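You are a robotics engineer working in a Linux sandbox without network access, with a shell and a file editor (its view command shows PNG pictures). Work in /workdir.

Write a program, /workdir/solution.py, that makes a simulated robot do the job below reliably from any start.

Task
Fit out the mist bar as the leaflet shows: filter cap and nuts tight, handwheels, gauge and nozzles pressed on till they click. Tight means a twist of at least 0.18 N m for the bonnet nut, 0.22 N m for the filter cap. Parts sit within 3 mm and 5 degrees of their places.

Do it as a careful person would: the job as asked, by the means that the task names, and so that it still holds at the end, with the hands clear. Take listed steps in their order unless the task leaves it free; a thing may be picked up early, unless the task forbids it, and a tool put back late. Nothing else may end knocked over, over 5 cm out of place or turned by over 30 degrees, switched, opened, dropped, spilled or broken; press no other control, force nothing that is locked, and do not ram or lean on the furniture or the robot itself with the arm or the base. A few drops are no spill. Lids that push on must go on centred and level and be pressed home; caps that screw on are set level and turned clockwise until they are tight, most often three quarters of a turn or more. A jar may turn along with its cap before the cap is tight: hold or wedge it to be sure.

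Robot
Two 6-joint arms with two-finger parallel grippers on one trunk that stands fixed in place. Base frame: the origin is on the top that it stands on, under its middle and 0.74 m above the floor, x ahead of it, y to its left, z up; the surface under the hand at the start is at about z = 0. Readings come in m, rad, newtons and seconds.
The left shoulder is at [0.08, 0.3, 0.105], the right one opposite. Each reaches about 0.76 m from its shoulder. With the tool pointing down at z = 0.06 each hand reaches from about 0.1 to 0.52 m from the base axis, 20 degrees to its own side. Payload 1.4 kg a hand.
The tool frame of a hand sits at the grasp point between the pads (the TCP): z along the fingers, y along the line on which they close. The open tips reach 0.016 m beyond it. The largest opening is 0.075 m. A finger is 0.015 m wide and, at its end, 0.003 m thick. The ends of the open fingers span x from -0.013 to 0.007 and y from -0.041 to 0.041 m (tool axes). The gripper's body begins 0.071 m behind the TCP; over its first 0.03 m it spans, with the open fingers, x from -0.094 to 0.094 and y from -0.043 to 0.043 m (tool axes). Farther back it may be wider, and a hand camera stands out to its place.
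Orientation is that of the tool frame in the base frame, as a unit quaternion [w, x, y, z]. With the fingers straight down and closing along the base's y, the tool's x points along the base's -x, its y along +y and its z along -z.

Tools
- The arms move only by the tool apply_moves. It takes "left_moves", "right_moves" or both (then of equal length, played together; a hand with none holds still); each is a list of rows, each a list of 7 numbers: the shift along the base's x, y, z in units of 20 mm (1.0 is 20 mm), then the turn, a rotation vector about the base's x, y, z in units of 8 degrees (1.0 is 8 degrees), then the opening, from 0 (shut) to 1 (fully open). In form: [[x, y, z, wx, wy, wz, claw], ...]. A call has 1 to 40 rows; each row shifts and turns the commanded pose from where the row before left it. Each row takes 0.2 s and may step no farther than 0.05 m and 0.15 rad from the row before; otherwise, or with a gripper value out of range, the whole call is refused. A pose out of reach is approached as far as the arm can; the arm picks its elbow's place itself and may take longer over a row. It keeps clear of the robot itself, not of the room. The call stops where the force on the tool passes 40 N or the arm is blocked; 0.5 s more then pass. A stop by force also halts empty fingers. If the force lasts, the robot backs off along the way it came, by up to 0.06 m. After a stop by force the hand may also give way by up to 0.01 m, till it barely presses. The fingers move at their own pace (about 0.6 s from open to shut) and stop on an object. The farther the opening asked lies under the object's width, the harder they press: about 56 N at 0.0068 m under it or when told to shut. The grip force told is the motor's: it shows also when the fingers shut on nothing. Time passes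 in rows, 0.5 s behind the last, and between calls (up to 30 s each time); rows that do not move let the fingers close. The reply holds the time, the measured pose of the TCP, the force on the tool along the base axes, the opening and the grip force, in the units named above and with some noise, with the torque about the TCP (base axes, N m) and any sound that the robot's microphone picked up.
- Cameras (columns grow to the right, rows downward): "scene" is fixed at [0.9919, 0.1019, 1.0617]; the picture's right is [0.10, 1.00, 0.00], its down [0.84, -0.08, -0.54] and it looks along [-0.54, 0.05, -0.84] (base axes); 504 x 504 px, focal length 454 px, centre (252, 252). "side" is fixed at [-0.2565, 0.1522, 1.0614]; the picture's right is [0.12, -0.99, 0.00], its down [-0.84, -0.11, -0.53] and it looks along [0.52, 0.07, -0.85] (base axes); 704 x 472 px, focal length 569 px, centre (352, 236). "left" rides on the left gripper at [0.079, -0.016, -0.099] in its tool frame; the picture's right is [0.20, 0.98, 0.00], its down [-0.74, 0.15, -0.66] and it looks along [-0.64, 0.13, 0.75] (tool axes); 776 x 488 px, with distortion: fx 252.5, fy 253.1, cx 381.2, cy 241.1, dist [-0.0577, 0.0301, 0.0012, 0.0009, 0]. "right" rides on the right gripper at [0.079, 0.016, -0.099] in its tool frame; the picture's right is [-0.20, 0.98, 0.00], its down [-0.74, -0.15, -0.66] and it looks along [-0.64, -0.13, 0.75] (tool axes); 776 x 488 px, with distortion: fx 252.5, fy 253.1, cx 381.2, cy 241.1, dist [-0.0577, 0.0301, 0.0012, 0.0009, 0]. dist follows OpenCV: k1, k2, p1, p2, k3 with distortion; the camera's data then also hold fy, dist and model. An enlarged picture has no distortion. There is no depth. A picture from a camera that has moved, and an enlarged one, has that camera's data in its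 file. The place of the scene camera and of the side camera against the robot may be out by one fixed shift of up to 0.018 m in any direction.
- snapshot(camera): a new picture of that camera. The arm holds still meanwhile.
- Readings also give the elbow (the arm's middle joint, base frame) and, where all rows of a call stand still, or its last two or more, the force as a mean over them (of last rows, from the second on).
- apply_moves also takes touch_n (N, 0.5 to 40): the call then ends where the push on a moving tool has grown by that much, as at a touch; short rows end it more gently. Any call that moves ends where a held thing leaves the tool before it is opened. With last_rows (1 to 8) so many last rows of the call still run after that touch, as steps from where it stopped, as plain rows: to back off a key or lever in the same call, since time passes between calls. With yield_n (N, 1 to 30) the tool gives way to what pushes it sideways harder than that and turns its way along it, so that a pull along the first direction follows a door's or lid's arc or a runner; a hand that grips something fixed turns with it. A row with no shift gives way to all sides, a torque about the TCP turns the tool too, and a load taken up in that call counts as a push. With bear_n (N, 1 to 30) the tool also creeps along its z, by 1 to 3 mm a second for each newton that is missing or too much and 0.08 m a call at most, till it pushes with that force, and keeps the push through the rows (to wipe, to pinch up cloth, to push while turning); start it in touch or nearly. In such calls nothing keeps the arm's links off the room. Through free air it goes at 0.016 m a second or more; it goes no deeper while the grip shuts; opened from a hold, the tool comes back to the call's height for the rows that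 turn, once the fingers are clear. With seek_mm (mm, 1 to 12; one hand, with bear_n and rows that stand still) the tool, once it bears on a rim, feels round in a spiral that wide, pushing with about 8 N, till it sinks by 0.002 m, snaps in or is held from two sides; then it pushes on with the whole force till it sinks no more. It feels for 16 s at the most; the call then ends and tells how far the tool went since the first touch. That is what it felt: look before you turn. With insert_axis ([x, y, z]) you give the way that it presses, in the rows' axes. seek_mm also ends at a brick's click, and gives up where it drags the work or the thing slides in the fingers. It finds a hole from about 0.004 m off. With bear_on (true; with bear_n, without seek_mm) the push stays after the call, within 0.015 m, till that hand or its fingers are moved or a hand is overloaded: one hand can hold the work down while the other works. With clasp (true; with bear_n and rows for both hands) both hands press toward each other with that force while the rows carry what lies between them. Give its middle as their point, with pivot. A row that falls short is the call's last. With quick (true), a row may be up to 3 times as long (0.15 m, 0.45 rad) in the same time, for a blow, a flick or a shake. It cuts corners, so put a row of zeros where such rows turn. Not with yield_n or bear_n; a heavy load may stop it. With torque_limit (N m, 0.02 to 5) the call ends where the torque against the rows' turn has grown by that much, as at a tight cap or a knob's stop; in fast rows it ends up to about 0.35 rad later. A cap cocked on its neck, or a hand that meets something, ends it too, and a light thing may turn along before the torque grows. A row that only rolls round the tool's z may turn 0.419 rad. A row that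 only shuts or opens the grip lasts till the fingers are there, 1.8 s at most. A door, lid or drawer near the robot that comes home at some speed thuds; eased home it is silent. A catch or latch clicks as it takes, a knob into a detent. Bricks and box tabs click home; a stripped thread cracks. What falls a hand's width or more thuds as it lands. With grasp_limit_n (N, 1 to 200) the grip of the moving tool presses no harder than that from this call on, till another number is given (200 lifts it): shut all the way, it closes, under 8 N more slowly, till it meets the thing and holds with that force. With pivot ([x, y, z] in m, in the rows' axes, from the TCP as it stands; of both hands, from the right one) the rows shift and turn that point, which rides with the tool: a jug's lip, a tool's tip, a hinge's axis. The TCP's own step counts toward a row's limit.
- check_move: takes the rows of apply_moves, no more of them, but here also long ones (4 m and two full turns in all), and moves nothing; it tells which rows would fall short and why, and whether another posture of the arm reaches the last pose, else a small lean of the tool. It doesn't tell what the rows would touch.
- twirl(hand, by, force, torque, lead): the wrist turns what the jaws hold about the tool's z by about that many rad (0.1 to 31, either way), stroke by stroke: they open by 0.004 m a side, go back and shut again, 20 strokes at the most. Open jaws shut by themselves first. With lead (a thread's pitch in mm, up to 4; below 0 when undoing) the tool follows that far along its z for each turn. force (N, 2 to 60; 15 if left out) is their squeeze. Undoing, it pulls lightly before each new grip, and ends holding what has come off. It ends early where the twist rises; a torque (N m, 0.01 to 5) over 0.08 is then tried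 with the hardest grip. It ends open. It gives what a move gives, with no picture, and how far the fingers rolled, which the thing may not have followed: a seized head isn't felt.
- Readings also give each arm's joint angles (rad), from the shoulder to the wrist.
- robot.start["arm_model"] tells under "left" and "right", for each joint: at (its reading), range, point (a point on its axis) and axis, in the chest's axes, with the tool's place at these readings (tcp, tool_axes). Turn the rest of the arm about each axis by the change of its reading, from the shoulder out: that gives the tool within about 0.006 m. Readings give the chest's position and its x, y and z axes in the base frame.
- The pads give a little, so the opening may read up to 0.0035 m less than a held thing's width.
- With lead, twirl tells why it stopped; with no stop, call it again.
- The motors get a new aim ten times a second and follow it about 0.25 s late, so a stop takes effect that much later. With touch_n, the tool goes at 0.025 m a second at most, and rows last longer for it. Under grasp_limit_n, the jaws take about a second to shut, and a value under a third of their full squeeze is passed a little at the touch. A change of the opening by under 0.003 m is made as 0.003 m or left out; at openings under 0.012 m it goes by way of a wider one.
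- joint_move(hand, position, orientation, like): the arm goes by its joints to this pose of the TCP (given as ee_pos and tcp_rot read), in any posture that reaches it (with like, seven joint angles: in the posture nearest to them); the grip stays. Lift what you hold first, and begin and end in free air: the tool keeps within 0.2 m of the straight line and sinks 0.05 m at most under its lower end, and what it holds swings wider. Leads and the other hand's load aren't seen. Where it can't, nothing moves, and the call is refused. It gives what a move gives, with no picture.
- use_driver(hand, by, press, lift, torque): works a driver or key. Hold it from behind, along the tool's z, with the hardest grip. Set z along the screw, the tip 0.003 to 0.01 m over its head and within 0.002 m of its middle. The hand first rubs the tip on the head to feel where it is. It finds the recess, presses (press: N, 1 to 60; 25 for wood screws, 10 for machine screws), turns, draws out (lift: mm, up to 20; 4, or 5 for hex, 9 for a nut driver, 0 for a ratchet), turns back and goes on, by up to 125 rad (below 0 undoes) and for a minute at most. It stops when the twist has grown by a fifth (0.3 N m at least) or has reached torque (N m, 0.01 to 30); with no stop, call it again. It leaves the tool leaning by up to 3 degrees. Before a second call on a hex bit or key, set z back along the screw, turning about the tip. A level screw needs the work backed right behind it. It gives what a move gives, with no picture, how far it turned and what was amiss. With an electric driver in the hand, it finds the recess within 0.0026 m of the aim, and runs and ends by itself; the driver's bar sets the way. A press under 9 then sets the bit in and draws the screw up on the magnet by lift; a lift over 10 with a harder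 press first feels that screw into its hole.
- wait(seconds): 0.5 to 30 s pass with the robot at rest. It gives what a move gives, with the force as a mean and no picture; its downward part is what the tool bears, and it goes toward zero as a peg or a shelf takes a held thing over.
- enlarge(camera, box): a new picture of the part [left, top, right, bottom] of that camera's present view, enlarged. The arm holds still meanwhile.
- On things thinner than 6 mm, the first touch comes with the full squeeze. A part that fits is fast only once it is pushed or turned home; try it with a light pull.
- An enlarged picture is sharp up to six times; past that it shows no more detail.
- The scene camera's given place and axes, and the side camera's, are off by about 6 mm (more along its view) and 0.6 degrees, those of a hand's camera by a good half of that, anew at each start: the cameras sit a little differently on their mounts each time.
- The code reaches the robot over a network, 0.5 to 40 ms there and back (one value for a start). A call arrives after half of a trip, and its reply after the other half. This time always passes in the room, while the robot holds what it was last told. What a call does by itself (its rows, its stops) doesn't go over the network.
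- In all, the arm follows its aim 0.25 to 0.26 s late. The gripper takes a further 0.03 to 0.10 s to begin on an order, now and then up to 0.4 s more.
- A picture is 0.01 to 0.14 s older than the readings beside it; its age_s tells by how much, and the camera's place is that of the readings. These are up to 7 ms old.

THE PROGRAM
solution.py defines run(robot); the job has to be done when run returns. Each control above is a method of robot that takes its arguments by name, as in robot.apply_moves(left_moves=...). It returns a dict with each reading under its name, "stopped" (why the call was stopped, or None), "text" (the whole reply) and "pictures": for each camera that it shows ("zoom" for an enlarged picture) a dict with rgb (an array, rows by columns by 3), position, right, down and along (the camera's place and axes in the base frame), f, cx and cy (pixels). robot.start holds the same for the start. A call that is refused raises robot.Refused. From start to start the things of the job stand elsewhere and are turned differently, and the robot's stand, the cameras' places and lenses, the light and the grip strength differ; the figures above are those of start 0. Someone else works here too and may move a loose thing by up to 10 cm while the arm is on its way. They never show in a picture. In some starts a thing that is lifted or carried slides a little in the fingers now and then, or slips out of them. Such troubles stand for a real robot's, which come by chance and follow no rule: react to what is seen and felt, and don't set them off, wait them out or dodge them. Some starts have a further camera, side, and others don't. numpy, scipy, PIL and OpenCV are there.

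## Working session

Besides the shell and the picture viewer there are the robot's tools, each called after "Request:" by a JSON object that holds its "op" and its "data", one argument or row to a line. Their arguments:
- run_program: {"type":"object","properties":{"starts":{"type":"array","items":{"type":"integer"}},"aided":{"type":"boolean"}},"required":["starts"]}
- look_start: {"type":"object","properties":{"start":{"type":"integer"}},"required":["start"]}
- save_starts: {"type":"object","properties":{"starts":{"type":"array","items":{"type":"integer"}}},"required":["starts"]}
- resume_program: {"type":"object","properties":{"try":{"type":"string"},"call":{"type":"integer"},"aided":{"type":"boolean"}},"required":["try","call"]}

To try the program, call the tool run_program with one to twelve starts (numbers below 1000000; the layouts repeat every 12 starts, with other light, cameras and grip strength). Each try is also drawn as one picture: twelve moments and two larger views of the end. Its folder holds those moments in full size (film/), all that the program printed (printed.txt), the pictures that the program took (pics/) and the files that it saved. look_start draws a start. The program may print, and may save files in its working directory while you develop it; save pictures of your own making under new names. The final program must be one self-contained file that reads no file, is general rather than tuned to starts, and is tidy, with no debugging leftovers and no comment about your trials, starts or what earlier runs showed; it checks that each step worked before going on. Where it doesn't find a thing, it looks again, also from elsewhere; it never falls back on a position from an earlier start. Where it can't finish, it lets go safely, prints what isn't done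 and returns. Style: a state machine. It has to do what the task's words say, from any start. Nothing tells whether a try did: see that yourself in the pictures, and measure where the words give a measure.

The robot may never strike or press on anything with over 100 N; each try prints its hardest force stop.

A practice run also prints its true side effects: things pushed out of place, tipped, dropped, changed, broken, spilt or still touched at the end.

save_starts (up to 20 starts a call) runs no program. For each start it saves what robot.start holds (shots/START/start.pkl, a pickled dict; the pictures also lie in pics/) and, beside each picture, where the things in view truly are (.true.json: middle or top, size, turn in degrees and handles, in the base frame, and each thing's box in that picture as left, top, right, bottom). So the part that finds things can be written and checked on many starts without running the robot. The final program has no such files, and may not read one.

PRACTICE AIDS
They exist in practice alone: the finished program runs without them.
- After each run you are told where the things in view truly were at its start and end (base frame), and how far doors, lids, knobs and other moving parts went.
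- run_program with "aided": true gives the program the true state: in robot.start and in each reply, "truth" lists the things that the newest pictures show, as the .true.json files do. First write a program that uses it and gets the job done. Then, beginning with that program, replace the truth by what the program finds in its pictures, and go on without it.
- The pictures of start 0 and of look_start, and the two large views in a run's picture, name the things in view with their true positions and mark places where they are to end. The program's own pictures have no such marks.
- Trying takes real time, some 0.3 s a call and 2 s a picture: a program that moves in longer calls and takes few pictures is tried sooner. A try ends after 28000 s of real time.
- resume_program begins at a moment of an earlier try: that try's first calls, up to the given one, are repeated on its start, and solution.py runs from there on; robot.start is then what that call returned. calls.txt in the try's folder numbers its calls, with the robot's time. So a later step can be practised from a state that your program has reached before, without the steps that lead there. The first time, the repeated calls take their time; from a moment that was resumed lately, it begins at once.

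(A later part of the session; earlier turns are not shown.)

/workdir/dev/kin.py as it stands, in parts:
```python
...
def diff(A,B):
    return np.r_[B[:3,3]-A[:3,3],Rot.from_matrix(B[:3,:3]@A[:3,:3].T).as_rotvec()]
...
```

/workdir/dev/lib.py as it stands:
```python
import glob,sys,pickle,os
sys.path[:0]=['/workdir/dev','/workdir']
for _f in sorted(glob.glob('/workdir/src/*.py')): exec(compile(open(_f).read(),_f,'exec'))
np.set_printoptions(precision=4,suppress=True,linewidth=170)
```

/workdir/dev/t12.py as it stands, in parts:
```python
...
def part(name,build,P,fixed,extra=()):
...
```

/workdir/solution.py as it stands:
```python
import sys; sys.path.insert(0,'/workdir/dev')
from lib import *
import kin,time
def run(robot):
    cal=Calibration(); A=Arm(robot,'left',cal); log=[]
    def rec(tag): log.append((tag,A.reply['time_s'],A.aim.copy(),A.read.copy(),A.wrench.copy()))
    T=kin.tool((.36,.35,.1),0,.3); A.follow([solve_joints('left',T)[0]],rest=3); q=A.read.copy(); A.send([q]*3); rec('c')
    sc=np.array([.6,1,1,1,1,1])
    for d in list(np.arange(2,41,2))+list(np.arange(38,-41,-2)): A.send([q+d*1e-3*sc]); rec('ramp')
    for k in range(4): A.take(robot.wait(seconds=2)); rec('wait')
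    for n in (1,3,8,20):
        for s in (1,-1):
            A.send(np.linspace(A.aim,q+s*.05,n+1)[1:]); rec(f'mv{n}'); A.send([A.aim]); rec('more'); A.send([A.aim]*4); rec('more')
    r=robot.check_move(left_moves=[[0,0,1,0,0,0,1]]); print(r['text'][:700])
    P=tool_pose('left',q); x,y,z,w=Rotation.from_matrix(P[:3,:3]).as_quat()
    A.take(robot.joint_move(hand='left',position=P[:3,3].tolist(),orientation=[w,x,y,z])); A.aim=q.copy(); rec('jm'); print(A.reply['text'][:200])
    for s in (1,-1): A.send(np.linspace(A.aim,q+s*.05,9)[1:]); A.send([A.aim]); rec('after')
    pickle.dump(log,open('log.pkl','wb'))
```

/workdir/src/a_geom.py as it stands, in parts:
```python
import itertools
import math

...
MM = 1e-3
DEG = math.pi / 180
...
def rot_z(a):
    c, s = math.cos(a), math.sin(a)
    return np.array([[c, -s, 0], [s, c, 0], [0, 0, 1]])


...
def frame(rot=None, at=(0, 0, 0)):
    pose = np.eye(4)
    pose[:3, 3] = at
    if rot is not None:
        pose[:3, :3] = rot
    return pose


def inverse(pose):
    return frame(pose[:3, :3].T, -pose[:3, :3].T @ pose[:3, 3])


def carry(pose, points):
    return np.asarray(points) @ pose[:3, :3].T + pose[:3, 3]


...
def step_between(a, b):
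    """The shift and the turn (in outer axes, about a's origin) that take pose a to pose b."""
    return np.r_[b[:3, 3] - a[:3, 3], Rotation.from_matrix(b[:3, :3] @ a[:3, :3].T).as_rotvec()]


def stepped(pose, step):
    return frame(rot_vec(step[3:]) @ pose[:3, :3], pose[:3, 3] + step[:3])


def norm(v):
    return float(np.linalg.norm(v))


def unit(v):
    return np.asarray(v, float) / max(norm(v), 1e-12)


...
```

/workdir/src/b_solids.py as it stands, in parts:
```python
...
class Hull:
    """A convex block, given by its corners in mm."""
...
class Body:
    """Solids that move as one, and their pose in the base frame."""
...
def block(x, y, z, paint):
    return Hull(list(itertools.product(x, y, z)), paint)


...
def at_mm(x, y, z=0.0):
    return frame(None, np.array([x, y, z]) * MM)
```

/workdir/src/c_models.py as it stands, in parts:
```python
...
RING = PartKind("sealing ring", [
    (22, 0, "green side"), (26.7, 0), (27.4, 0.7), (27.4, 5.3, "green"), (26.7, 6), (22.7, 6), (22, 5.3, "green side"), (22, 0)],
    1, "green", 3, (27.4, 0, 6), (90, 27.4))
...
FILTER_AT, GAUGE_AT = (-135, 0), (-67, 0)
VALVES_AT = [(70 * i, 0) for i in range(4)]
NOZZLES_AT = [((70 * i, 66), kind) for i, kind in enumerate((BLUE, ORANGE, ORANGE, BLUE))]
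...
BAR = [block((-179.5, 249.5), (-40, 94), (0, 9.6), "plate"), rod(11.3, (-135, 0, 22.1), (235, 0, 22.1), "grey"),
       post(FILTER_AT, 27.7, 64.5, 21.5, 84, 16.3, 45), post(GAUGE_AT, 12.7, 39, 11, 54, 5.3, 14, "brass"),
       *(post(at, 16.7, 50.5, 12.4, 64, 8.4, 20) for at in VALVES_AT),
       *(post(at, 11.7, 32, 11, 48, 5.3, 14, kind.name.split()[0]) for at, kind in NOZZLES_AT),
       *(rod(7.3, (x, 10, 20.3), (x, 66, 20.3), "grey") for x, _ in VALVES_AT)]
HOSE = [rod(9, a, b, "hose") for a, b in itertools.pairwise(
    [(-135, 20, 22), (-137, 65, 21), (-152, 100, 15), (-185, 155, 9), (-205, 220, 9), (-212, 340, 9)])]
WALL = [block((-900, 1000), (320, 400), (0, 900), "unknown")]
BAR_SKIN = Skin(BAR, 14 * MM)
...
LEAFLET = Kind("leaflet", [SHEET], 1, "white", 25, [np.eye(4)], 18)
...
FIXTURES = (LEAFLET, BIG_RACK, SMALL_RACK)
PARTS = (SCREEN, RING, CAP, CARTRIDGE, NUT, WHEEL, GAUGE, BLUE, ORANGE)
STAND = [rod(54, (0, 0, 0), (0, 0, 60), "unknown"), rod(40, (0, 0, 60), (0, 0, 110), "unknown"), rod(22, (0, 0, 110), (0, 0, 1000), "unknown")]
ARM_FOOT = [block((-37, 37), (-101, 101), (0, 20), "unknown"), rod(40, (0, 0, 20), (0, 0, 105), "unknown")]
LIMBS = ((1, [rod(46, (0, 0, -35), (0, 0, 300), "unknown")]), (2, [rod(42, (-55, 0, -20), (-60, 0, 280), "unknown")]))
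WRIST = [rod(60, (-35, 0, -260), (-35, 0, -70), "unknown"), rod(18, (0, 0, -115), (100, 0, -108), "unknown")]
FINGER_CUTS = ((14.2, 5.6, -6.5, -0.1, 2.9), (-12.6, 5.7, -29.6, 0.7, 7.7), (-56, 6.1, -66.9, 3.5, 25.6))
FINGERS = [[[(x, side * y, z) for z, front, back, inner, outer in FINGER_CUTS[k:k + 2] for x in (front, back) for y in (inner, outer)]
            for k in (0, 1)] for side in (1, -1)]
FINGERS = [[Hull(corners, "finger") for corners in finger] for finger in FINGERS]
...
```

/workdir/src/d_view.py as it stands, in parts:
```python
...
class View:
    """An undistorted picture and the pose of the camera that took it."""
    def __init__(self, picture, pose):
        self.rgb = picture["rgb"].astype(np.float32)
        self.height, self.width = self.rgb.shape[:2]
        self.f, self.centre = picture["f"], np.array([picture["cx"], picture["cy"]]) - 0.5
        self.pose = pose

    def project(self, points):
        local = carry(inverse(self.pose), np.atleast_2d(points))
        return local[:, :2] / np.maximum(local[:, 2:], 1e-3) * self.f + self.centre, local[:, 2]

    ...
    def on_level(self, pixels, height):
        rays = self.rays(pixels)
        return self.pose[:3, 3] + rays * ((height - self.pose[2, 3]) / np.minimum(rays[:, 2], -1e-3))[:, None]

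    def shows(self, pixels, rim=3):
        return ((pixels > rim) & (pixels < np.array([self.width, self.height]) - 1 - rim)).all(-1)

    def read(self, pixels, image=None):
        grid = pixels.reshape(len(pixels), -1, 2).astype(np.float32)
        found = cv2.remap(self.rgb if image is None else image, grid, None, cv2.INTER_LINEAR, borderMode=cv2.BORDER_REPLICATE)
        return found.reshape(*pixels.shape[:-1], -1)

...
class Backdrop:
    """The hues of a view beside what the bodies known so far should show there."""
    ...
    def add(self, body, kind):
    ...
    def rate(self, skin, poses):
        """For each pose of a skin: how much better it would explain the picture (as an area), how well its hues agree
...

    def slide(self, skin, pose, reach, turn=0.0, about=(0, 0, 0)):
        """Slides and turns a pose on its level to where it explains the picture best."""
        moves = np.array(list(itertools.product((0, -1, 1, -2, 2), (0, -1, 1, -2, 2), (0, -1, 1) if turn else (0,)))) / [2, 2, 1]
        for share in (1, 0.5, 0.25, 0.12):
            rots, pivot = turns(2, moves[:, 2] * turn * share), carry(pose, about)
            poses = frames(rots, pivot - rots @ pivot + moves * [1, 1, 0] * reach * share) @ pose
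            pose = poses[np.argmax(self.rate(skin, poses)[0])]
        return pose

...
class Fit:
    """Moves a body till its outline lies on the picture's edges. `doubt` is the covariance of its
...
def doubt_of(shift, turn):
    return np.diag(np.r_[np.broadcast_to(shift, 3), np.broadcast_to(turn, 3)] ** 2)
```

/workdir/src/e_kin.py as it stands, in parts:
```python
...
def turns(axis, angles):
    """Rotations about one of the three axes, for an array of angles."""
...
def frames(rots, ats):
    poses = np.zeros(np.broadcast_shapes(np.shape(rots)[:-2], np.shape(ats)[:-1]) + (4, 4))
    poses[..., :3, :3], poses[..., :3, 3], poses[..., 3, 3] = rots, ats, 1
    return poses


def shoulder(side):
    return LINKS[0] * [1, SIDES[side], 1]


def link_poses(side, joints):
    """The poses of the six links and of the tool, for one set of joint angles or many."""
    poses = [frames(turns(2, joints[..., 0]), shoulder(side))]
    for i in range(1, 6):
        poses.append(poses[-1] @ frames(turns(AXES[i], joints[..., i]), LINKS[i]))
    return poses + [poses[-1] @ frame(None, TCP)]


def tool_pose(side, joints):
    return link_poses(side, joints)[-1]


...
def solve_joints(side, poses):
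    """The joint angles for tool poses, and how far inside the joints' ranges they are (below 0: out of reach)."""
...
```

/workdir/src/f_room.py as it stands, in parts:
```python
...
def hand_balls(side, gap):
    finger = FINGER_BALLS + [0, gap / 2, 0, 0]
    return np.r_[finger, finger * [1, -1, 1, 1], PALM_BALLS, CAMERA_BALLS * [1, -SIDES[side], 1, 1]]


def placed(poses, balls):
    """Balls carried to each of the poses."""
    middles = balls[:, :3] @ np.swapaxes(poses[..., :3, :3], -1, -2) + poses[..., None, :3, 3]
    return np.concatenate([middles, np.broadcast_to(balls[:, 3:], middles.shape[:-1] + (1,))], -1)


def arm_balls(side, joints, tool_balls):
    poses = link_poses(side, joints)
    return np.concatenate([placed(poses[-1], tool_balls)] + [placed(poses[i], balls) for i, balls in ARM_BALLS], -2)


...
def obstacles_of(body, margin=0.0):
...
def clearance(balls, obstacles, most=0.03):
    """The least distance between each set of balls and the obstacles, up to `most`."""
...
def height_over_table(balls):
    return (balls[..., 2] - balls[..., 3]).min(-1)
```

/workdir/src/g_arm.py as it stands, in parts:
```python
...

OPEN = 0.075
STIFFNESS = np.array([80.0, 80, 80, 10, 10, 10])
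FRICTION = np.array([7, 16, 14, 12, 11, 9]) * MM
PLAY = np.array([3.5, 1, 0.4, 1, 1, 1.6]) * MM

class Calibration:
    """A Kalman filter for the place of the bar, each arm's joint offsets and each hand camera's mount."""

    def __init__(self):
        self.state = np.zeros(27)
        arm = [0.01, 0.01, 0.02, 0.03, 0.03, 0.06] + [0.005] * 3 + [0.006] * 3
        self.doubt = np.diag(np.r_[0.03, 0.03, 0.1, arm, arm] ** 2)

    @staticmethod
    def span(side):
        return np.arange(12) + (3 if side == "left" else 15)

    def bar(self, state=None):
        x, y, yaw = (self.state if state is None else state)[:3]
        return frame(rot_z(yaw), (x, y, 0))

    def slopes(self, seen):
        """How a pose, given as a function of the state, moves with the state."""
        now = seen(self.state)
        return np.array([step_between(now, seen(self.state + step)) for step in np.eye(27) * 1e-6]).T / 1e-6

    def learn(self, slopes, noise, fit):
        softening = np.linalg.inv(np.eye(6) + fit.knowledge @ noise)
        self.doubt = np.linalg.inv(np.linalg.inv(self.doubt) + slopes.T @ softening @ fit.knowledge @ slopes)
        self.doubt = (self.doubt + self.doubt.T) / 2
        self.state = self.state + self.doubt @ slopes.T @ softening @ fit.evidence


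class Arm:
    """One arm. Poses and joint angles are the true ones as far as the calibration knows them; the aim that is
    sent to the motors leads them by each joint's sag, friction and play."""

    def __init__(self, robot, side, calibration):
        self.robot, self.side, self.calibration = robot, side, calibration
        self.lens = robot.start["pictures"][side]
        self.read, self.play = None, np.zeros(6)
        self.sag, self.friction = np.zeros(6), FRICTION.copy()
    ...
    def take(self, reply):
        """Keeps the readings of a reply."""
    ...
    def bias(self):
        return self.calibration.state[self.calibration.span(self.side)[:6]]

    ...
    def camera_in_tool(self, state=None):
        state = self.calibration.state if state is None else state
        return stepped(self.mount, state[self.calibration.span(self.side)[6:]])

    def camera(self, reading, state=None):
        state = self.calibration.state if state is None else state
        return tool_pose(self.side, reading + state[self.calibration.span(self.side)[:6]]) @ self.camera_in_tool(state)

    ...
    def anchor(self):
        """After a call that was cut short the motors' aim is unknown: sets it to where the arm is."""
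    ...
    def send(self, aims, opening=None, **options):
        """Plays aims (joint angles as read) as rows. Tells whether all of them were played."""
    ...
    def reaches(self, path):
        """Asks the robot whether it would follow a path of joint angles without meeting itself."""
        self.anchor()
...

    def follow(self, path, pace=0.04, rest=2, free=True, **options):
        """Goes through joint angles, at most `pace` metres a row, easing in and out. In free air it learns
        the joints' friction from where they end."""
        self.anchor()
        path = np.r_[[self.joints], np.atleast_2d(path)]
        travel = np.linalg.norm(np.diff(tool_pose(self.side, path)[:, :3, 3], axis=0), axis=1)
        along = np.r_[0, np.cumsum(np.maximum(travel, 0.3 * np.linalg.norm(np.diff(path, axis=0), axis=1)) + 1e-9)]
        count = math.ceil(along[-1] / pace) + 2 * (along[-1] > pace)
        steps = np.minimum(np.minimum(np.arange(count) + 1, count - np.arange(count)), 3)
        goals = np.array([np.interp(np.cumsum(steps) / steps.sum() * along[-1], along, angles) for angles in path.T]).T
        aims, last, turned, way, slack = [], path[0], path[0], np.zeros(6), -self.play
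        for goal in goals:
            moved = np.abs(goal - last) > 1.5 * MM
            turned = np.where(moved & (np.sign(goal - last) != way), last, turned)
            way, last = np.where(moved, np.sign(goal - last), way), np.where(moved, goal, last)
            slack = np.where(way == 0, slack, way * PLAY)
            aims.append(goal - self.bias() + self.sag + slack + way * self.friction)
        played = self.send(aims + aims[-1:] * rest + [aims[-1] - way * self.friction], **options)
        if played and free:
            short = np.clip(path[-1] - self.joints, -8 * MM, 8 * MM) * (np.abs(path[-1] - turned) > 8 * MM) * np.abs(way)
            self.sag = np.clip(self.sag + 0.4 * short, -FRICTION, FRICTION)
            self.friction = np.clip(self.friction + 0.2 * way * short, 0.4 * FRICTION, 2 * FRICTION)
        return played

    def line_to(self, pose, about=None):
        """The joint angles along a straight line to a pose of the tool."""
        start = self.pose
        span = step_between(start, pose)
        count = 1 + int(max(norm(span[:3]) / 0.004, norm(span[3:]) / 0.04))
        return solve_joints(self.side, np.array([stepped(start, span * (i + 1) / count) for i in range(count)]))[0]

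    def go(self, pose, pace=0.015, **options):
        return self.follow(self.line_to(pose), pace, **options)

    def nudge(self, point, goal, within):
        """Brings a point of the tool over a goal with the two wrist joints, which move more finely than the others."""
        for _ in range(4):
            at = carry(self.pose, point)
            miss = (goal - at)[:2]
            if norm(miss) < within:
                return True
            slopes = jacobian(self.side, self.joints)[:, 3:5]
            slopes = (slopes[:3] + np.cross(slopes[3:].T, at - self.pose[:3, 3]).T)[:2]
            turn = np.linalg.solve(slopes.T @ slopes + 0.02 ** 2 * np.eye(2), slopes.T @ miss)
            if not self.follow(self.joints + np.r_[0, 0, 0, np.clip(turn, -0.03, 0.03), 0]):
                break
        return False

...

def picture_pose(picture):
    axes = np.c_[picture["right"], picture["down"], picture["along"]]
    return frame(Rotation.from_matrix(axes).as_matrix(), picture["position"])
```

```bash
cd /workdir
wc -l src/*; cat dev/t9.py; grep -l "fin_" dev/*.py; sed -n 1,40p runs/008_start3/solution.py
```

```text
   85 src/a_geom.py
  157 src/b_solids.py
  101 src/c_models.py
  245 src/d_view.py
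   69 src/e_kin.py
   86 src/f_room.py
  207 src/g_arm.py
  950 total
from barmodel import *
from scipy.optimize import least_squares
O=pickle.load(open('id8.pkl','rb'))
MASS=((1,1.5,(0,0,.13)),(2,1.0,(-.055,0,.12)),(3,.47,(0,0,.05)),(4,.4,(0,0,.03)),(5,.75,(0,0,.08)))
def grav(h,q):
    Ps=link_poses(h,q); t=np.zeros(6)
    for k,m,c in MASS:
        p=carry(Ps[k],c)
        for j in range(k+1): t[j]+=Ps[j][:3,AXES[j]]@np.cross(p-Ps[j][:3,3],[0,0,-9.81*m])
    return t
for s,(h,x0,mount,D) in O.items():
    L={e['file']:e for e in pickle.load(open(f'/workdir/runs/008_start{s}/log.pkl','rb')) if 'file' in e}
    mounts=[inverse(kin.pose(L[e['file']]['r'],h))@kin.campose(L[e['file']]['pics']['zoom']) for e in D]
    mount=stepped(mount,np.mean([step_between(mount,m) for m in mounts],0))
    for e in D:
        e['qc']=solve_joints(h,kin.campose(L[e['file']]['pics']['zoom'])@inverse(mount))[0]; e['lag']=solve_joints(h,e['cmd'][h])[0]-e['qc']; e['g']=grav(h,e['qc'])
    Q=np.array([e['qc'] for e in D]); lag=np.array([e['lag'] for e in D]); G=np.array([e['g'] for e in D]); dq=Q-np.array([e['q'] for e in D])
    print(s,'pic-reading toward cmd',(dq*np.sign(lag)).mean(0)*1e3,'sd',dq.std(0)*1e3,'\n |lag|',np.median(abs(lag),0)*1e3,'g',G.mean(0),G.std(0))
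    C=np.array([inverse(e['CB'])@frame(None,(0,0,.13)) for e in D]); feats=dict(lag=np.tanh(lag/.004),g=G,sg=np.tanh(G/.1),sin=np.sin(Q),cos=np.cos(Q),q=Q)
    def res(x,names):
        B=frame(rot_z(x[2]),(x[0],x[1],0)); a=Q+x[3:9]
        for i,n in enumerate(names): a=a+feats[n]*x[15+6*i:][:6]
        A=tool_pose(h,a)@stepped(mount,x[9:15])@frame(None,(0,0,.13)); T=B@C
        return np.c_[(T[:,:3,3]-A[:,:3,3])*1e3,Rotation.from_matrix(T[:,:3,:3]@A[:,:3,:3].transpose(0,2,1)).as_rotvec()*57.3]
    for names in ([],['lag'],['lag','g'],['lag','g','sg'],['lag','g','q'],['lag','g','sin','cos']):
        x=least_squares(lambda x:np.r_[(res(x,names)*[1,1,1,4,4,4]).ravel()*2,x[3:9]/0.05,x[9:12]/0.004,x[12:15]/0.006,x[15:]/.02],np.r_[x0,np.zeros(6*len(names))],loss='soft_l1').x
        print('  ',names,'rms',res(x,names).std(0).round(2), *[(x[15+6*i:][:6]*1e3).round(1) for i in range(len(names))])
dev/t13.py
import sys; sys.path.insert(0,'/workdir/dev')
from exp2 import *
def run(robot):
    x=X(robot); s,B,h,truth,obs=setup(robot); rng=np.random.default_rng(s); mount=camT(x,h); t0=time.time()
    try:
        park(x)
        for hh in SIDES:
            goq(x,hh,np.array([0.3*SIDES[hh],0.1,1.7,1.3,0,0]))
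            for op in (1,.5,.15):
                x.rows(hh,[x.cmd[hh]]*5,op=op); zoom_at(x,hh,carry(kin.pose(x.r,hh),[0,0,-.005]),.02+.02*op,f'fin_{hh}_{op}')
            x.open[hh]=1; goq(x,hh,np.array([0,-.5,1.9,1.3,0,0]),0)
        n=0
        while n<44:
            P=carry(B,[rng.uniform(-.135,.21),.02,.04]); q,m=looking(h,mount,P,rng.uniform(.16,.3),rng.uniform(.5,1.5),rng.uniform(-np.pi,np.pi),rng.uniform(-np.pi,np.pi))
            if m<.08 or tool_pose(h,q)[2,2]>-.45 or not free(h,q,obs,m=.025)[0] or not route(x,h,q,obs,rng): continue
            zoom_at(x,h,P,.11,'b%02d'%n); n+=1
            if n%4==1:
                for k in range(3):
                    d=rng.choice([-1,1],6)*.045; goq(x,h,q+d*[.7,.7,.7,1,1,1],0); goq(x,h,q); zoom_at(x,h,P,.11,'b%02d'%n); n+=1
        print('real',time.time()-t0,x.r['time_s'])
        done=set()
        for t in sorted(truth,key=lambda t:norm(np.array(t['centre'])-shoulder(h))):
            name=t['name'].split()[-1]; P=np.array(t['centre'])
            if name in done or norm((P-shoulder(h))[:2])<.2: continue
            got=0
            for _ in range(4000):
                q,m=looking(h,mount,P,rng.uniform(.13,.2),(.45,.8,1.2)[got]+rng.uniform(-.1,.15),rng.uniform(-np.pi,np.pi),rng.uniform(-np.pi,np.pi))
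                T=tool_pose(h,q); l=carry(inverse(T),P)
                if m<.05 or not free(h,q,obs,low=.035,m=.02)[0] or not route(x,h,q,obs,rng,low=.03): continue
                zoom_at(x,h,P,.045,f'p_{name}_{got}'); x.log[-1]['thing']=t; got+=1
                if got==3: break
            if got: done.add(name)
        print('real',time.time()-t0,x.r['time_s'])
    finally: x.save()
```

```bash
cd /workdir; python - <<'E'
s=open('src/g_arm.py').read()
a=s.index('    def follow(self'); b=s.index('    def line_to')
s=s[:a]+'''    def follow(self, *legs, rest=2, free=True, **options):
        """Goes along legs, each a path of joint angles and its pace in metres a row. In free air it learns
        the joints' friction from where they end."""
        self.anchor()
        goals = [self.joints]
        for path, pace in legs:
            goals += list(eased(self.side, np.r_[goals[-1:], np.atleast_2d(path)], pace))
        aims, last, turned, way, slack = [], goals[0], goals[0], np.zeros(6), -self.play
        for goal in goals[1:]:
            moved = np.abs(goal - last) > 1.5 * MM
            turned = np.where(moved & (np.sign(goal - last) != way), last, turned)
            way, last = np.where(moved, np.sign(goal - last), way), np.where(moved, goal, last)
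            slack = np.where(way == 0, slack, way * PLAY)
            aims.append(goal - self.bias() + self.sag + slack + way * self.friction)
        played = self.send(aims + aims[-1:] * rest + [aims[-1] - way * self.friction], **options)
        if played and free:
            short = np.clip(goals[-1] - self.joints, -8 * MM, 8 * MM) * (np.abs(goals[-1] - turned) > 8 * MM) * np.abs(way)
            self.sag = np.clip(self.sag + 0.4 * short, -FRICTION, FRICTION)
            self.friction = np.clip(self.friction + 0.2 * way * short, 0.4 * FRICTION, 2 * FRICTION)
        return played

'''+s[b:]
a=s.index('    def line_to'); b=s.index('    def go(self')
s=s[:a]+'''    def line_to(self, pose, start=None):
        """The joint angles along a straight line to a pose of the tool."""
        start = self.pose if start is None else start
        span = step_between(start, pose)
        count = 1 + int(max(norm(span[:3]) / 0.004, norm(span[3:]) / 0.04))
        return solve_joints(self.side, np.array([stepped(start, span * (i + 1) / count) for i in range(count)]))[0]

'''+s[b:]
s=s.replace("self.follow(self.line_to(pose), pace, **options)","self.follow((self.line_to(pose), pace), **options)")
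s=s.replace("self.follow(self.joints + np.r_[0, 0, 0, np.clip(turn, -0.03, 0.03), 0])","self.follow((self.joints + np.r_[0, 0, 0, np.clip(turn, -0.03, 0.03), 0], FAST))")
s=s.replace("OPEN = 0.075\n","OPEN = 0.075\nFAST, SLOW = 0.04, 0.01\n")
s=s.replace('''def picture_pose(picture):''','''def eased(side, path, pace):
    """The rows that lead along a path of joint angles, beginning and ending gently."""
    travel = np.linalg.norm(np.diff(tool_pose(side, path)[:, :3, 3], axis=0), axis=1)
    along = np.r_[0, np.cumsum(np.maximum(travel, 0.3 * np.linalg.norm(np.diff(path, axis=0), axis=1)) + 1e-9)]
    count = math.ceil(along[-1] / pace) + 2 * (along[-1] > pace)
    steps = np.minimum(np.minimum(np.arange(count) + 1, count - np.arange(count)), 3)
    return np.array([np.interp(np.cumsum(steps) / steps.sum() * along[-1], along, angles) for angles in path.T]).T


def picture_pose(picture):''')
a=s.index('class Calibration:'); b=s.index('    @staticmethod')
s=s[:a]+'''class Calibration:
    """A Kalman filter for the place of the bar, each arm's joint offsets and each hand camera's mount."""

    def __init__(self):
        self.state = np.zeros(27)
        self.loosen()

    def loosen(self):
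        arm = [0.01, 0.012, 0.02, 0.03, 0.03, 0.06] + [0.004] * 3 + [0.006] * 3
        self.doubt = np.diag(np.r_[0.02, 0.02, 0.06, arm, arm] ** 2)

'''+s[b:]
a=s.index('    def slopes(self'); b=s.index('class Arm:')
s=s[:a]+'''    def learn(self, view, solids, seen, others, noise, guess=None):
        """Fits solids to a view; `seen` gives their pose as a function of the state. Returns the fit if it is sound."""
        pose = seen(self.state)
        slopes = np.array([step_between(pose, seen(self.state + step)) for step in np.eye(27) * 1e-6]).T / 1e-6
        doubt = slopes @ self.doubt @ slopes.T + noise
        reach = np.clip(2.5 * math.sqrt(np.linalg.eigvalsh(doubt[:3, :3])[-1]), 2 * MM, 10 * MM)
        fit = Fit(view, Body(solids, pose), others, doubt, reach, guess(pose, reach) if guess else None)
        if fit.match < 0.45 or fit.points < 30:
            return None
        softening = np.linalg.inv(np.eye(6) + fit.knowledge @ noise)
        self.doubt = np.linalg.inv(np.linalg.inv(self.doubt) + slopes.T @ softening @ fit.knowledge @ slopes)
        self.doubt = (self.doubt + self.doubt.T) / 2
        self.state = self.state + self.doubt @ slopes.T @ softening @ fit.evidence
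        return fit


'''+s[b:]
open('src/g_arm.py','w').write(s)
s=open('src/c_models.py').read()
a=s.index('FINGERS = [[[')
s=s[:a]+'''FINGERS = [(side, [(x, side * y, z) for z, front, back, inner, outer in FINGER_CUTS[k:k + 2] for x in (front, back) for y in (inner, outer)])
           for side in (1, -1) for k in (0, 1)]
PALM = [block((-97, 10), (-70, 70), (-95, -55), "unknown")]


def fingers(gap):
    return [Hull(corners, "finger", frame(None, (0, side * gap / 2, 0))) for side, corners in FINGERS]
'''
open('src/c_models.py','w').write(s)
E
cat > src/h_find.py <<'E'


# ---------------------------------------------------------------- what is where

POSTURE_NOISE = doubt_of(0.7 * MM, 0.17 * DEG)
CELLS = np.array(list(itertools.product(np.arange(-0.6, 0.72, 0.025), np.arange(-0.37, 0.31, 0.025), [0.01])))


class Thing:
    """A loose thing, where it was last seen, and how far off that may be."""

    def __init__(self, kind, pose):
        self.kind, self.solids, self.pose = kind, kind.solids, pose
        self.blur, self.sightings, self.failures = 0.01, 0, []

    @property
    def middle(self):
        return carry(self.pose, self.kind.middle)

    @property
    def lying(self):
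        return abs(self.pose[2, 2]) < 0.7


class Scene:
    """The arms, the bar with what has been fitted to it, and the loose things."""

    def __init__(self, robot):
        self.calibration = Calibration()
        self.arms = [Arm(robot, side, self.calibration) for side in SIDES]
        self.loose, self.fitted = [], []
        self.unseen = np.ones(len(CELLS))
        self.floor = 0.1

    @property
    def bar(self):
        return self.calibration.bar()

    def all_of(self, kind):
        return [thing for thing in self.loose if thing.kind is kind]

    def other(self, arm):
        return self.arms[arm is self.arms[0]]

    def look(self, arm, points=None, margin=0.01):
        view = arm.look(points, margin)
        view.other_joints = self.other(arm).joints
        return view

    def robot_in(self, view):
        """The robot's own bodies as they stood when a picture was taken."""
        arm, other = view.arm, self.other(view.arm)
        tool = view.pose @ inverse(arm.camera_in_tool())
        bodies = [Body(fingers(view.gap) + PALM, tool), Body(STAND, np.eye(4))]
        for side, joints in ((arm.side, view.reading + arm.bias()), (other.side, view.other_joints)):
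            links = link_poses(side, joints)
            bodies += [Body(ARM_FOOT, frame(None, shoulder(side) * [1, 1, 0]))] + [Body(solids, links[i]) for i, solids in LIMBS]
        bodies.append(Body(fingers(OPEN) + PALM + WRIST, links[-1]))
        return bodies + ([Body(arm.held.solids, tool @ arm.held.in_tool)] if arm.held else [])

    def fixed(self, bar):
        return [Body(BAR + HOSE + WALL, bar)] + [Body(thing.solids, bar @ thing.pose) for thing in self.fitted]

    def see_fingers(self, view):
        """Learns the camera's mount from the fingers in a picture."""
        arm = view.arm
        return self.calibration.learn(view, fingers(view.gap), lambda state: view.pose @ inverse(arm.camera_in_tool(state)),
                                      [Body(PALM, view.pose @ inverse(arm.camera_in_tool()))], doubt_of(0.3 * MM, 0.25 * DEG))

    def spot_bar(self, views):
        """Finds the bar by its row of coloured sockets."""
        best, found = 0.0, None
        for view in views:
            backdrop = Backdrop(view, self.robot_in(view))
            blue, orange = ([view.on_level(pixel, 0.045)[0] for pixel, _, _ in backdrop.spots(HUES.index(hue), 2.5 * MM)]
                            for hue in ("blue", "orange"))
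            for a, b, end in itertools.product(blue, orange, (0, 3)):
                if abs(norm(a - b) - 0.07) < 0.018:
                    along = (b - a) * (1 if end == 0 else -1)
                    pose = frame(rot_z(math.atan2(along[1], along[0])), a * [1, 1, 0]) @ inverse(at_mm(*NOZZLES_AT[end][0]))
                    pose = backdrop.slide(BAR_SKIN, pose, 0.015, 5 * DEG, (0.07, 0.03, 0))
                    (gain,), (agree,), (seen,) = backdrop.rate(BAR_SKIN, pose[None])
                    if agree > 0.55 and seen > 0.4 and gain * agree > best:
                        best, found = gain * agree, pose
        if found is not None:
            self.calibration.state[:3] = *found[:2, 3], math.atan2(found[1, 0], found[0, 0])
        return found is not None

    def see_bar(self, view):
        """Learns from the bar in a picture, and shifts the view so that it agrees with the bar's pose."""
        def seen(state):
            return view.pose @ inverse(view.arm.camera(view.reading, state)) @ self.calibration.bar(state)

        def guess(pose, reach):
            return pose if reach < 6 * MM else Backdrop(view, others).slide(BAR_SKIN, pose, 3 * reach, 4 * DEG, (0.05, 0.03, 0))

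        view.pose = view.arm.camera(view.reading)
        others = self.robot_in(view) + self.fixed(self.bar)[1:] + [Body(HOSE, self.bar)] + self.loose
        fit = self.calibration.learn(view, BAR, seen, others, POSTURE_NOISE, guess)
        view.pose = view.arm.camera(view.reading) if fit is None else self.bar @ inverse(fit.pose) @ view.pose
        view.slip = view.arm.camera(view.reading) @ inverse(view.pose)
        return fit

    def resting_doubt(self, thing):
        """How a thing at rest may differ from its pose: freely along its level, but little in height and tilt
        unless it may be leaning on something."""
        if not isinstance(thing.kind, PartKind):
            return doubt_of([0.01, 0.01, 1 * MM], [0.3 * DEG, 0.3 * DEG, 6 * DEG])
        if not thing.lying:
            return doubt_of([5 * MM, 5 * MM, 1 * MM], 0.3 * DEG)
        props = obstacles_of(Body(BAR + HOSE, self.bar)) + [o for t in self.loose if t.kind in FIXTURES for o in obstacles_of(t)]
        leaning = clearance(placed(thing.pose, part_balls(thing.kind)), props) < 3 * MM
        return doubt_of([5 * MM, 5 * MM, (6 if leaning else 1) * MM], [(8 if leaning else 0.5) * DEG] * 2 + [10 * DEG])

    def measure(self, view, thing, others):
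        """Fits a resting thing to a view."""
        far = norm(thing.middle - view.pose[:3, 3])
        fit = Fit(view, thing, others, self.resting_doubt(thing), 2 * MM + 3 * far / view.f)
        sound = fit.match > 0.4 and fit.points > 6
        if sound:
            thing.pose, thing.blur = fit.pose, blur_at(view, thing)
        return sound

    def notice(self, view):
        """Follows up the known loose things in a picture, and looks for new ones."""
        fixed = self.robot_in(view) + self.fixed(self.bar)
        backdrop = Backdrop(view, fixed)
        for kinds in (FIXTURES, PARTS):
            known = [thing for thing in self.loose if thing.kind in kinds]
            for thing in sorted(known, key=lambda thing: norm(thing.middle - view.pose[:3, 3])):
                if self.follow_up(backdrop, thing, fixed):
                    backdrop.add(thing, thing.kind)
                else:
                    self.loose.remove(thing)
            for hue in dict.fromkeys(kind.hue for kind in kinds):
                self.discover(backdrop, [kind for kind in kinds if kind.hue == hue], fixed)
        cells = carry(self.bar, CELLS)
        sight = sight_of(view, cells)
        pixels = np.where(sight[:, None] > 0, view.project(cells)[0], 0).astype(int) // backdrop.GRAIN
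        bare = backdrop.paint[pixels[:, 1], pixels[:, 0]] == PAINT["table"]
        self.unseen *= 1 - sight * np.where(bare, 0.95, 0.4)

    def beside(self, thing):
        return [other for other in self.loose if other is not thing and norm(other.middle - thing.middle) < other.kind.reach + thing.kind.reach + 0.08]

    def follow_up(self, backdrop, thing, fixed):
        """Tells whether a thing may still be where it was, and takes its pose from this picture if that is the better one."""
        view, kind = backdrop.view, thing.kind
        blur = blur_at(view, thing)
        _, (agree,), (seen,) = backdrop.rate(kind.skin, thing.pose[None])
        if seen < 0.45 or blur > 0.008:
            return True
        pose = thing.pose
        if agree < 0.8:
            pose = backdrop.slide(kind.skin, pose, thing.blur + blur, 5 * DEG * (thing.lying or kind in FIXTURES), kind.middle)
            agree = backdrop.rate(kind.skin, pose[None])[1][0]
        if agree < (0.6 if kind in FIXTURES else 0.25):
            return seen < 0.7 or blur > max(2.5 * thing.blur, 0.004)
        thing.sightings += 1
        if blur < 1.1 * thing.blur and seen > 0.6:
            before, thing.pose = thing.pose, pose
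            if not self.measure(view, thing, fixed + self.beside(thing)):
                thing.pose = before
        return True

    def discover(self, backdrop, kinds, fixed):
        """Tries the kinds of one hue on each spot of that hue that nothing known explains."""
        view, tried = backdrop.view, []
        for _ in range(12):
            spots = [spot for spot in backdrop.spots(kinds[0].hue, 0.3 * min(kind.spot for kind in kinds))
                     if all(norm(spot[0] - pixel) > 4 for pixel in tried) and on_top(self.bar, spot[2])]
            if not spots:
                return
            pixel, size, place = max(spots, key=lambda spot: spot[1])
            tried.append(pixel)
            guesses = [self.guess(backdrop, kind, rest, pixel, place) for kind in kinds if 0.3 < size / kind.spot < 7
                       for rest in kind.rests]
            for _, thing in sorted(filter(None, guesses), key=lambda guess: -guess[0])[:2]:
                if self.measure(view, thing, fixed + self.beside(thing)):
                    self.loose.append(thing)
                    backdrop.add(thing, thing.kind)
                    break

    def guess(self, backdrop, kind, rest, pixel, behind):
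        """The pose in which a kind, resting in one way, best explains a spot, if that is a likely one."""
        view, skin = backdrop.view, kind.skin
        round_ = isinstance(kind, PartKind) and abs(rest[2, 2]) > 0.7
        level = 0.028 if kind is RING and behind[2] > 0.015 else behind[2] if 0.005 < behind[2] < 0.025 and kind not in FIXTURES else 0
        poses = frames(turns(2, np.arange(0, 360, 360 if round_ else 15) * DEG), [0, 0, level]) @ rest
        keys = np.flatnonzero(LIKENESS[skin.paint, kind.hue] > 0)
        keys = keys[np.linspace(0, len(keys) - 1, 60 if round_ else 16).astype(int)]
        points = skin.points[keys] @ np.swapaxes(poses[:, :3, :3], 1, 2) + poses[:, None, :3, 3]
        shifts = view.on_level(np.tile(pixel, (points[..., 0].size, 1)), points[..., 2].ravel()) - points.reshape(-1, 3)
        poses = frames(np.eye(3), shifts) @ poses.repeat(len(keys), 0)
        pose = poses[np.argmax(backdrop.rate(skin, poses)[0])]
        pose = backdrop.slide(skin, pose, 0.3 * kind.reach, 0 if round_ else 8 * DEG, kind.middle)
        (gain,), (agree,), (seen,) = backdrop.rate(skin, pose[None])
        thing = Thing(kind, pose)
        if agree < 0.5 or seen < 0.55 or gain < 0.25 * backdrop.area(skin, pose) or blur_at(view, thing) > 0.008:
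            return None
        return gain * agree * (1 if rest is kind.rests[0] else 0.85), thing


def on_top(bar, place):
    x, y, _ = carry(inverse(bar), place)
    return -0.7 < x < 0.8 and -0.42 < y < 0.33 and place[2] < 0.03


def blur_at(view, thing):
    """How far off a thing's place may be when it is taken from this view."""
    toward = view.pose[:3, 3] - thing.middle
    return 0.4 * MM + norm(toward) * (0.002 + 0.7 / view.f) / max(unit(toward)[2], 0.2) ** 0.7


def sight_of(view, cells):
    """How well (0 to 1) a view shows each of some places on the table."""
    pixels, depth = view.project(cells)
    toward = view.pose[:3, 3] - cells
    across, down = np.abs(pixels[:, 0] / view.width - 0.5), pixels[:, 1] / view.height
    shown = view.shows(pixels, 20) & (depth > 0.03) & ((down < 0.4) | (across > 0.3))
    return shown * np.minimum(toward[:, 2] / (toward ** 2).sum(1) / 2.2, 1) ** 2
E
python - <<'E'
s=open('/workdir/src/d_view.py').read()
s=s.replace('''    def slide(self, skin''','''    def area(self, skin, pose):
        toward = unit((self.view.pose[:3, 3] - carry(pose, skin.points[0])) @ pose[:3, :3])
        return np.maximum(skin.faces @ toward, 0).sum()

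    def slide(self, skin''')
open('/workdir/src/d_view.py','w').write(s)
s=open('/workdir/src/f_room.py').read()
s=s.replace('''def placed(poses''','''def part_balls(kind):
    """Balls that roughly fill a part."""
    balls = []
    for radius, low, high in kind.solids[0].drums:
        size = np.clip((high - low) / 2, 3 * MM, radius)
        turn = np.arange(10) * math.pi / 5 if radius - size > 1.5 * MM else np.zeros(1)
        for z in np.linspace(min(low + size, (low + high) / 2), max(high - size, (low + high) / 2), math.ceil((high - low) / size / 1.5)):
            out = (radius - size) * (len(turn) > 1)
            balls += [(out * math.cos(a), out * math.sin(a), z, radius - out) for a in turn]
    return np.array(balls)


def placed(poses''')
open('/workdir/src/f_room.py','w').write(s)
E
cat > src/i_plan.py <<'E'


# ---------------------------------------------------------------- routes

PARKED = np.array([0, -0.5, 1.9, 1.3, 0, 0])


class Room:
    """What one arm has to keep clear of."""

    def __init__(self, scene, arm, leave_out=()):
        self.scene, self.arm, self.side = scene, arm, arm.side
        other = scene.other(arm)
        links = link_poses(other.side, other.joints)
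        robot = [Body(STAND, np.eye(4)), Body(ARM_FOOT, frame(None, shoulder(other.side) * [1, 1, 0])),
                 Body(PALM + WRIST + fingers(OPEN), links[-1])] + [Body(solids, links[i]) for i, solids in LIMBS]
        self.robot = [obstacle for body in robot for obstacle in obstacles_of(body, 3 * MM)]
        self.foot = obstacles_of(Body(ARM_FOOT, frame(None, shoulder(arm.side) * [1, 1, 0])), 3 * MM)
        bar = scene.bar
        self.things = obstacles_of(Body(BAR, bar)) + obstacles_of(Body(HOSE + WALL, bar), 3 * MM)
        for thing in scene.fitted:
            self.things += [] if thing in leave_out else obstacles_of(Body(thing.solids, bar @ thing.pose))
        for thing in scene.loose:
            self.things += [] if thing in leave_out else obstacles_of(thing, 0.6 * thing.blur + 2 * MM * (thing.kind is LEAFLET))
        if not scene.all_of(LEAFLET):
            self.things += obstacles_of(Body(LEAFLET.solids, bar @ at_mm(40, 150)), 0.04) + obstacles_of(Body(LEAFLET.solids, bar @ at_mm(40, 220)), 0.06)

    def from_robot(self, joints, tool_balls):
        """The clearance between the hand and the rest of the robot."""
        links = link_poses(self.side, joints)
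        hand = placed(links[-1], tool_balls)
        local = (hand[..., :3] - links[1][..., None, :3, 3]) @ links[1][..., :3, :3]
        local[..., 2] -= np.clip(local[..., 2], 0, 0.26)
        own = (np.linalg.norm(local, axis=-1) - hand[..., 3] - 0.05).min(-1)
        return np.minimum(own, np.minimum(clearance(hand, self.foot, 0.05), clearance(arm_balls(self.side, joints, tool_balls), self.robot, 0.05)))

    def clear(self, joints, tool_balls):
        """The clearance of each set of joint angles from things, and its height over the table."""
        balls = arm_balls(self.side, joints, tool_balls)
        return (np.minimum(clearance(balls, self.things), self.from_robot(joints, tool_balls)),
                height_over_table(balls[..., :len(tool_balls), :]) - self.scene.floor)

    def tool_balls(self):
        arm = self.arm
        balls = hand_balls(self.side, max(arm.gap, arm.opening))
        return np.r_[balls, placed(arm.held.in_tool, part_balls(arm.held.kind))] if arm.held else balls

    def route(self, start, goal):
        """Joint angles to pass on a free way between two sets of them, or None."""
        balls, chance = self.tool_balls(), np.random.default_rng(0)
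        ends = np.array([start, goal])
        spare, places = np.minimum(*self.clear(ends, balls)), tool_pose(self.side, ends)[:, :3, 3]

        def free(a, b):
            joints = np.linspace(a, b, 2 + int(np.abs(b - a) @ [40, 40, 35, 20, 15, 10]))
            away = np.linalg.norm(tool_pose(self.side, joints)[:, None, :3, 3] - places, axis=-1)
            needed = np.minimum((spare - 1.5 * MM + 0.15 * away).min(1), 0.022)
            return (np.minimum(joints - LOWEST, HIGHEST - joints) > -0.03).all() and (np.minimum(*self.clear(joints, balls)) > needed).all()

        if free(start, goal):
            return [goal]
        exits = [[], []]
        for attempt in range(70):
            for end, found, others in zip(ends, exits, exits[::-1]):
                via = end - [0, 0.12 * (attempt + 1), 0, 0, 0, 0] if attempt < 4 else (
                    end + (PARKED * [0, 1, 1, 1, 1, 1] + end * [1, 0, 0, 0, 0, 0] - end) * chance.uniform(0, 0.9)
                    + chance.normal(size=6) * [0.2, 0.15, 0.3, 0.2, 0.2, 0.3] - [0, 0.1, 0.15, 0, 0, 0])
                via = np.clip(via, LOWEST + 0.03, HIGHEST - 0.03)
                if free(end, via):
                    found.append(via)
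                    for across in [ends[int(found is exits[0])]] + others[-3:]:
                        if free(via, across):
                            path = [via, across] if found is exits[0] else [across, via]
                            return [q for q in path if q is not start and norm(q - start) > 1e-9 and norm(q - goal) > 1e-9] + [goal]
        return None

    def travel(self, goal, before=(), after=(), **options):
        """Takes the arm to joint angles by a free way, between other legs. Tells whether it got there."""
        arm = self.arm
        start = np.atleast_2d(before[-1][0])[-1] if before else arm.joints
        vias = self.route(start, goal)
        if vias is None:
            return False
        legs = [*before, *((via, FAST) for via in vias), *after]
        corners = np.array([arm.joints] + [np.atleast_2d(path)[-1] for path, _ in legs])
        dense = np.concatenate([np.linspace(a, b, 9)[1:] for a, b in zip(corners, corners[1:])])
        if self.from_robot(dense, self.tool_balls()).min() < 0.04 and not arm.reaches(dense):
            return False
        return arm.follow(*legs, **options)

    def outlooks(self, chance, count=400):
        """Postures, high and clear of everything, from which the hand may look at the table."""
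        joints = chance.uniform([-1.7, -0.6, 0.6, 0.6, -0.7, -1.9], [1.7, 1.0, 2.3, 1.45, 0.7, 1.9], (count, 6))
        joints = joints[tool_pose(self.side, joints)[:, 2, 2] < -0.45]
        beside, height = self.clear(joints, self.tool_balls())
        return joints[(beside > 0.028) & (height > 0.025) & (height + self.scene.floor > 0.1)]

    def camera_view(self, joints):
        return View(self.arm.lens, tool_pose(self.side, joints) @ self.arm.camera_in_tool())
E
python - <<'E'
s=open('/workdir/src/d_view.py').read()
s=s.replace('''        self.rgb = picture["rgb"].astype(np.float32)
        self.height, self.width = self.rgb.shape[:2]
''','''        self.picture = picture
        self.height, self.width = picture["rgb"].shape[:2]
''').replace('''    def project(self, points):''','''    @functools.cached_property
    def rgb(self):
        return self.picture["rgb"].astype(np.float32)

    def project(self, points):''')
open('/workdir/src/d_view.py','w').write(s)
s=open('/workdir/src/a_geom.py').read().replace("import itertools\n","import functools\nimport itertools\n"); open('/workdir/src/a_geom.py','w').write(s)
E
cat > src/j_job.py <<'E'


# ---------------------------------------------------------------- the job

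class Survey:
    """Looks round: finds the bar, calibrates the arms on it and finds the loose things."""

    def __init__(self, scene):
        self.scene, self.chance, self.views = scene, np.random.default_rng(1), []

    def find_bar(self):
        scene = self.scene
        for arm in scene.arms:
            arm.follow((PARKED, FAST), rest=3)
        for swing in (0, 0.5, -0.5, 1.0, -1.0):
            for arm in scene.arms:
                if swing:
                    arm.follow((PARKED + [swing, 0, 0, 0, 0, 0], FAST), rest=3)
                self.views.append(scene.look(arm))
            if scene.spot_bar(self.views[-2:]):
                return True
        return False

    def bar_outlooks(self, room, count):
        """Postures that show the bar from near and differ from one another as much as can be."""
        marks = carry(self.scene.bar, np.array([(x, y, 40) for x, y in VALVES_AT + [FILTER_AT, GAUGE_AT] + [at for at, _ in NOZZLES_AT]]) * MM)
        joints = room.outlooks(self.chance, 1500)
        worth = np.array([sight_of(room.camera_view(q), marks).sum() for q in joints])
        joints = joints[np.argsort(-worth)[:max(count, min(8 * count, (worth > 0.55 * worth.max()).sum()))]]
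        chosen = [joints[0]]
        while len(chosen) < min(count, len(joints)):
            apart = np.linalg.norm((joints[:, None] - chosen) * [1, 1, 1, 1.5, 1.5, 0.5], axis=-1).min(1)
            chosen.append(joints[np.argmax(apart)])
        return chosen[:1] + sorted(chosen[1:], key=lambda q: q[5])

    def calibrate(self):
        """Learns each arm's errors from its fingers and from views of the bar."""
        scene, finger_views, bar_views = self.scene, [], []
        arms = sorted(scene.arms, key=lambda arm: norm(shoulder(arm.side) - scene.bar[:3, 3]))
        for arm, count in zip(arms, (7, 3)):
            for joints in self.bar_outlooks(Room(scene, arm), count):
                if Room(scene, arm).travel(joints, rest=4):
                    bar_views.append(scene.look(arm))
                    if sum(view.arm is arm for view in finger_views) < 3:
                        finger_views.append(scene.look(arm, carry(arm.pose, [(0, -0.04, 0.01), (0, 0.04, 0.01), (0, 0, -0.04)])))
                        scene.see_fingers(finger_views[-1])
                    scene.see_bar(bar_views[-1])
            Room(scene, arm).travel(PARKED)
        scene.calibration.loosen()
        for view in finger_views:
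            scene.see_fingers(view)
        sound = sum(scene.see_bar(view) is not None for view in bar_views)
        for view in bar_views:
            scene.see_bar(view)
            scene.notice(view)
        return sound >= 4

    def look_further(self):
        """Takes the picture that shows the most of what hasn't been seen well. Tells whether there was one to take."""
        scene = self.scene
        cells, options = carry(scene.bar, CELLS), []
        for arm in scene.arms:
            room = Room(scene, arm)
            for joints in room.outlooks(self.chance) if not arm.held else ():
                options.append((sight_of(room.camera_view(joints), cells) @ scene.unseen / (4 + np.abs(joints - arm.joints).max()), arm, joints))
        for _, arm, joints in sorted(options, key=lambda option: -option[0])[:12]:
            if Room(scene, arm).travel(joints, rest=3):
                view = scene.look(arm)
                scene.see_bar(view)
                scene.notice(view)
                return True
        return False
E
cat > dev/spy.py <<'E'
"""Practice-only instrumentation."""
import pickle,time,cv2,numpy as np
class Spy:
    def __init__(s,robot): s.robot=robot; s.start=robot.start; s.Refused=robot.Refused; s.log=[]; s.n=0; s.t=0; s.spent=0; s.last=robot.start
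    def __getattr__(s,name):
        def call(**k):
            t=time.time(); r=getattr(s.robot,name)(**k); s.spent+=time.time()-t; s.n+=1; s.t=r.get('time_s',s.t); s.last=r
            s.log.append(dict(n=s.n,name=name,args=k,r={a:b for a,b in r.items() if a not in('pictures',)}))
            return r
        return call
def keep_view(view,tag,store,scene):
    p={k:v for k,v in view.picture.items() if k!='rgb'}
    store.append(dict(tag=tag,pic=p,png=cv2.imencode('.png',view.picture['rgb'])[1],pose=view.pose.copy(),side=view.arm.side,reading=view.reading,gap=view.gap,other=view.other_joints,state=scene.calibration.state.copy()))
E
cat > solution.py <<'E'
import sys; sys.path.insert(0,'/workdir/dev')
from lib import *
import time
from spy import *
def run(robot):
    R=Spy(robot); t0=time.time(); sc=Scene(R); sv=Survey(sc); store=[]
    look=sc.look
    def look2(arm,points=None,margin=.01):
        v=look(arm,points,margin); keep_view(v,'full' if points is None else 'zoom',store,sc); return v
    sc.look=look2
    learn=sc.calibration.learn
    def learn2(view,solids,*a,**k):
        f=learn(view,solids,*a,**k); print(' learn',view.arm.side,len(solids),f and (round(f.match,2),int(f.points))); return f
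    sc.calibration.learn=learn2
    try:
        print('bar',sv.find_bar(),sc.calibration.state[:3])
        print('cal',sv.calibrate(),sc.calibration.state)
        for i in range(9):
            print(i,round(sc.unseen.mean(),2),[len(sc.all_of(k)) for k in FIXTURES+PARTS],R.t,round(time.time()-t0),round(R.spent))
            sv.look_further()
        print([len(sc.all_of(k)) for k in FIXTURES+PARTS])
    finally:
        pickle.dump(dict(views=store,log=R.log,start=robot.start,state=sc.calibration.state),open('log.pkl','wb'))
E
cd dev; python -c "
from lib import *
import time
class F:
    start=pickle.load(open('/workdir/shots/3/start.pkl','rb'))
for s in range(12):
    F.start=pickle.load(open(f'/workdir/shots/{s}/start.pkl','rb'))
    sc=Scene(F); B=pickle.load(open('bars.pkl','rb'))[s][0][2]; sc.calibration.state[:3]=*B[:2,3],math.atan2(B[1,0],B[0,0]); sv=Survey(sc)
    for a in sc.arms: a.read=PARKED.copy()
    for a in sc.arms:
        t=time.time(); r=Room(sc,a); o=sv.bar_outlooks(r,5); t1=time.time(); rs=[r.route(x,y) for x,y in zip([PARKED]+o,o+[PARKED])]
        print(s,a.side,np.array(r.clear(PARKED,r.tool_balls())),len(o),[None if x is None else len(x) for x in rs],round(t1-t,2),round(time.time()-t1,2))
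"
```

```text
0 left [0.03  0.084] 5 [1, 1, 1, 1, 1, 1] 0.17 0.04
0 right [0.03  0.084] 5 [2, 1, 1, 2, 1, 1] 0.11 0.08
1 left [0.03  0.084] 5 [1, 1, 1, 1, 1, 1] 0.12 0.03
1 right [0.03  0.084] 5 [1, 1, 1, 1, 2, 1] 0.09 0.13
2 left [0.03  0.084] 5 [1, 1, 1, 1, 1, 1] 0.14 0.03
2 right [-0.0164  0.084 ] 5 [3, 1, 1, 1, 1, 1] 0.1 0.06
3 left [0.03  0.084] 5 [1, 1, 1, 1, 1, 1] 0.1 0.02
3 right [0.03  0.084] 5 [1, 1, 1, 1, 1, 1] 0.11 0.02
4 left [0.03  0.084] 5 [1, 1, 1, 1, 1, 1] 0.1 0.02
4 right [0.03  0.084] 5 [1, 1, 1, 2, 1, 1] 0.11 0.03
5 left [-0.0164  0.084 ] 5 [3, 1, 1, 1, 1, 1] 0.11 0.08
5 right [0.03  0.084] 5 [1, 1, 1, 1, 1, 1] 0.15 0.04
6 left [0.03  0.084] 5 [1, 1, 1, 1, 1, 1] 0.11 0.02
6 right [0.03  0.084] 5 [1, 1, 1, 2, 1, 1] 0.11 0.03
7 left [0.03  0.084] 5 [1, 1, 1, 1, 1, 1] 0.14 0.04
7 right [-0.0063  0.084 ] 5 [3, 1, 1, 1, 1, 3] 0.1 0.14
8 left [0.03  0.084] 5 [1, 1, 1, 1, 1, 1] 0.1 0.02
8 right [0.03  0.084] 5 [1, 1, 1, 1, 1, 1] 0.11 0.02
9 left [0.03  0.084] 5 [1, 1, 1, 1, 1, 1] 0.14 0.04
9 right [0.03  0.084] 5 [2, 1, 1, 2, 1, 1] 0.11 0.06
10 left [0.03  0.084] 5 [1, 1, 1, 1, 1, 1] 0.11 0.04
10 right [0.03  0.084] 5 [1, 1, 1, 3, 1, 1] 0.13 0.09
11 left [-0.0485  0.084 ] 5 [3, 1, 1, 2, 1, 2] 0.11 0.18
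11 right [0.03  0.084] 5 [1, 1, 1, 1, 1, 1] 0.14 0.04
```

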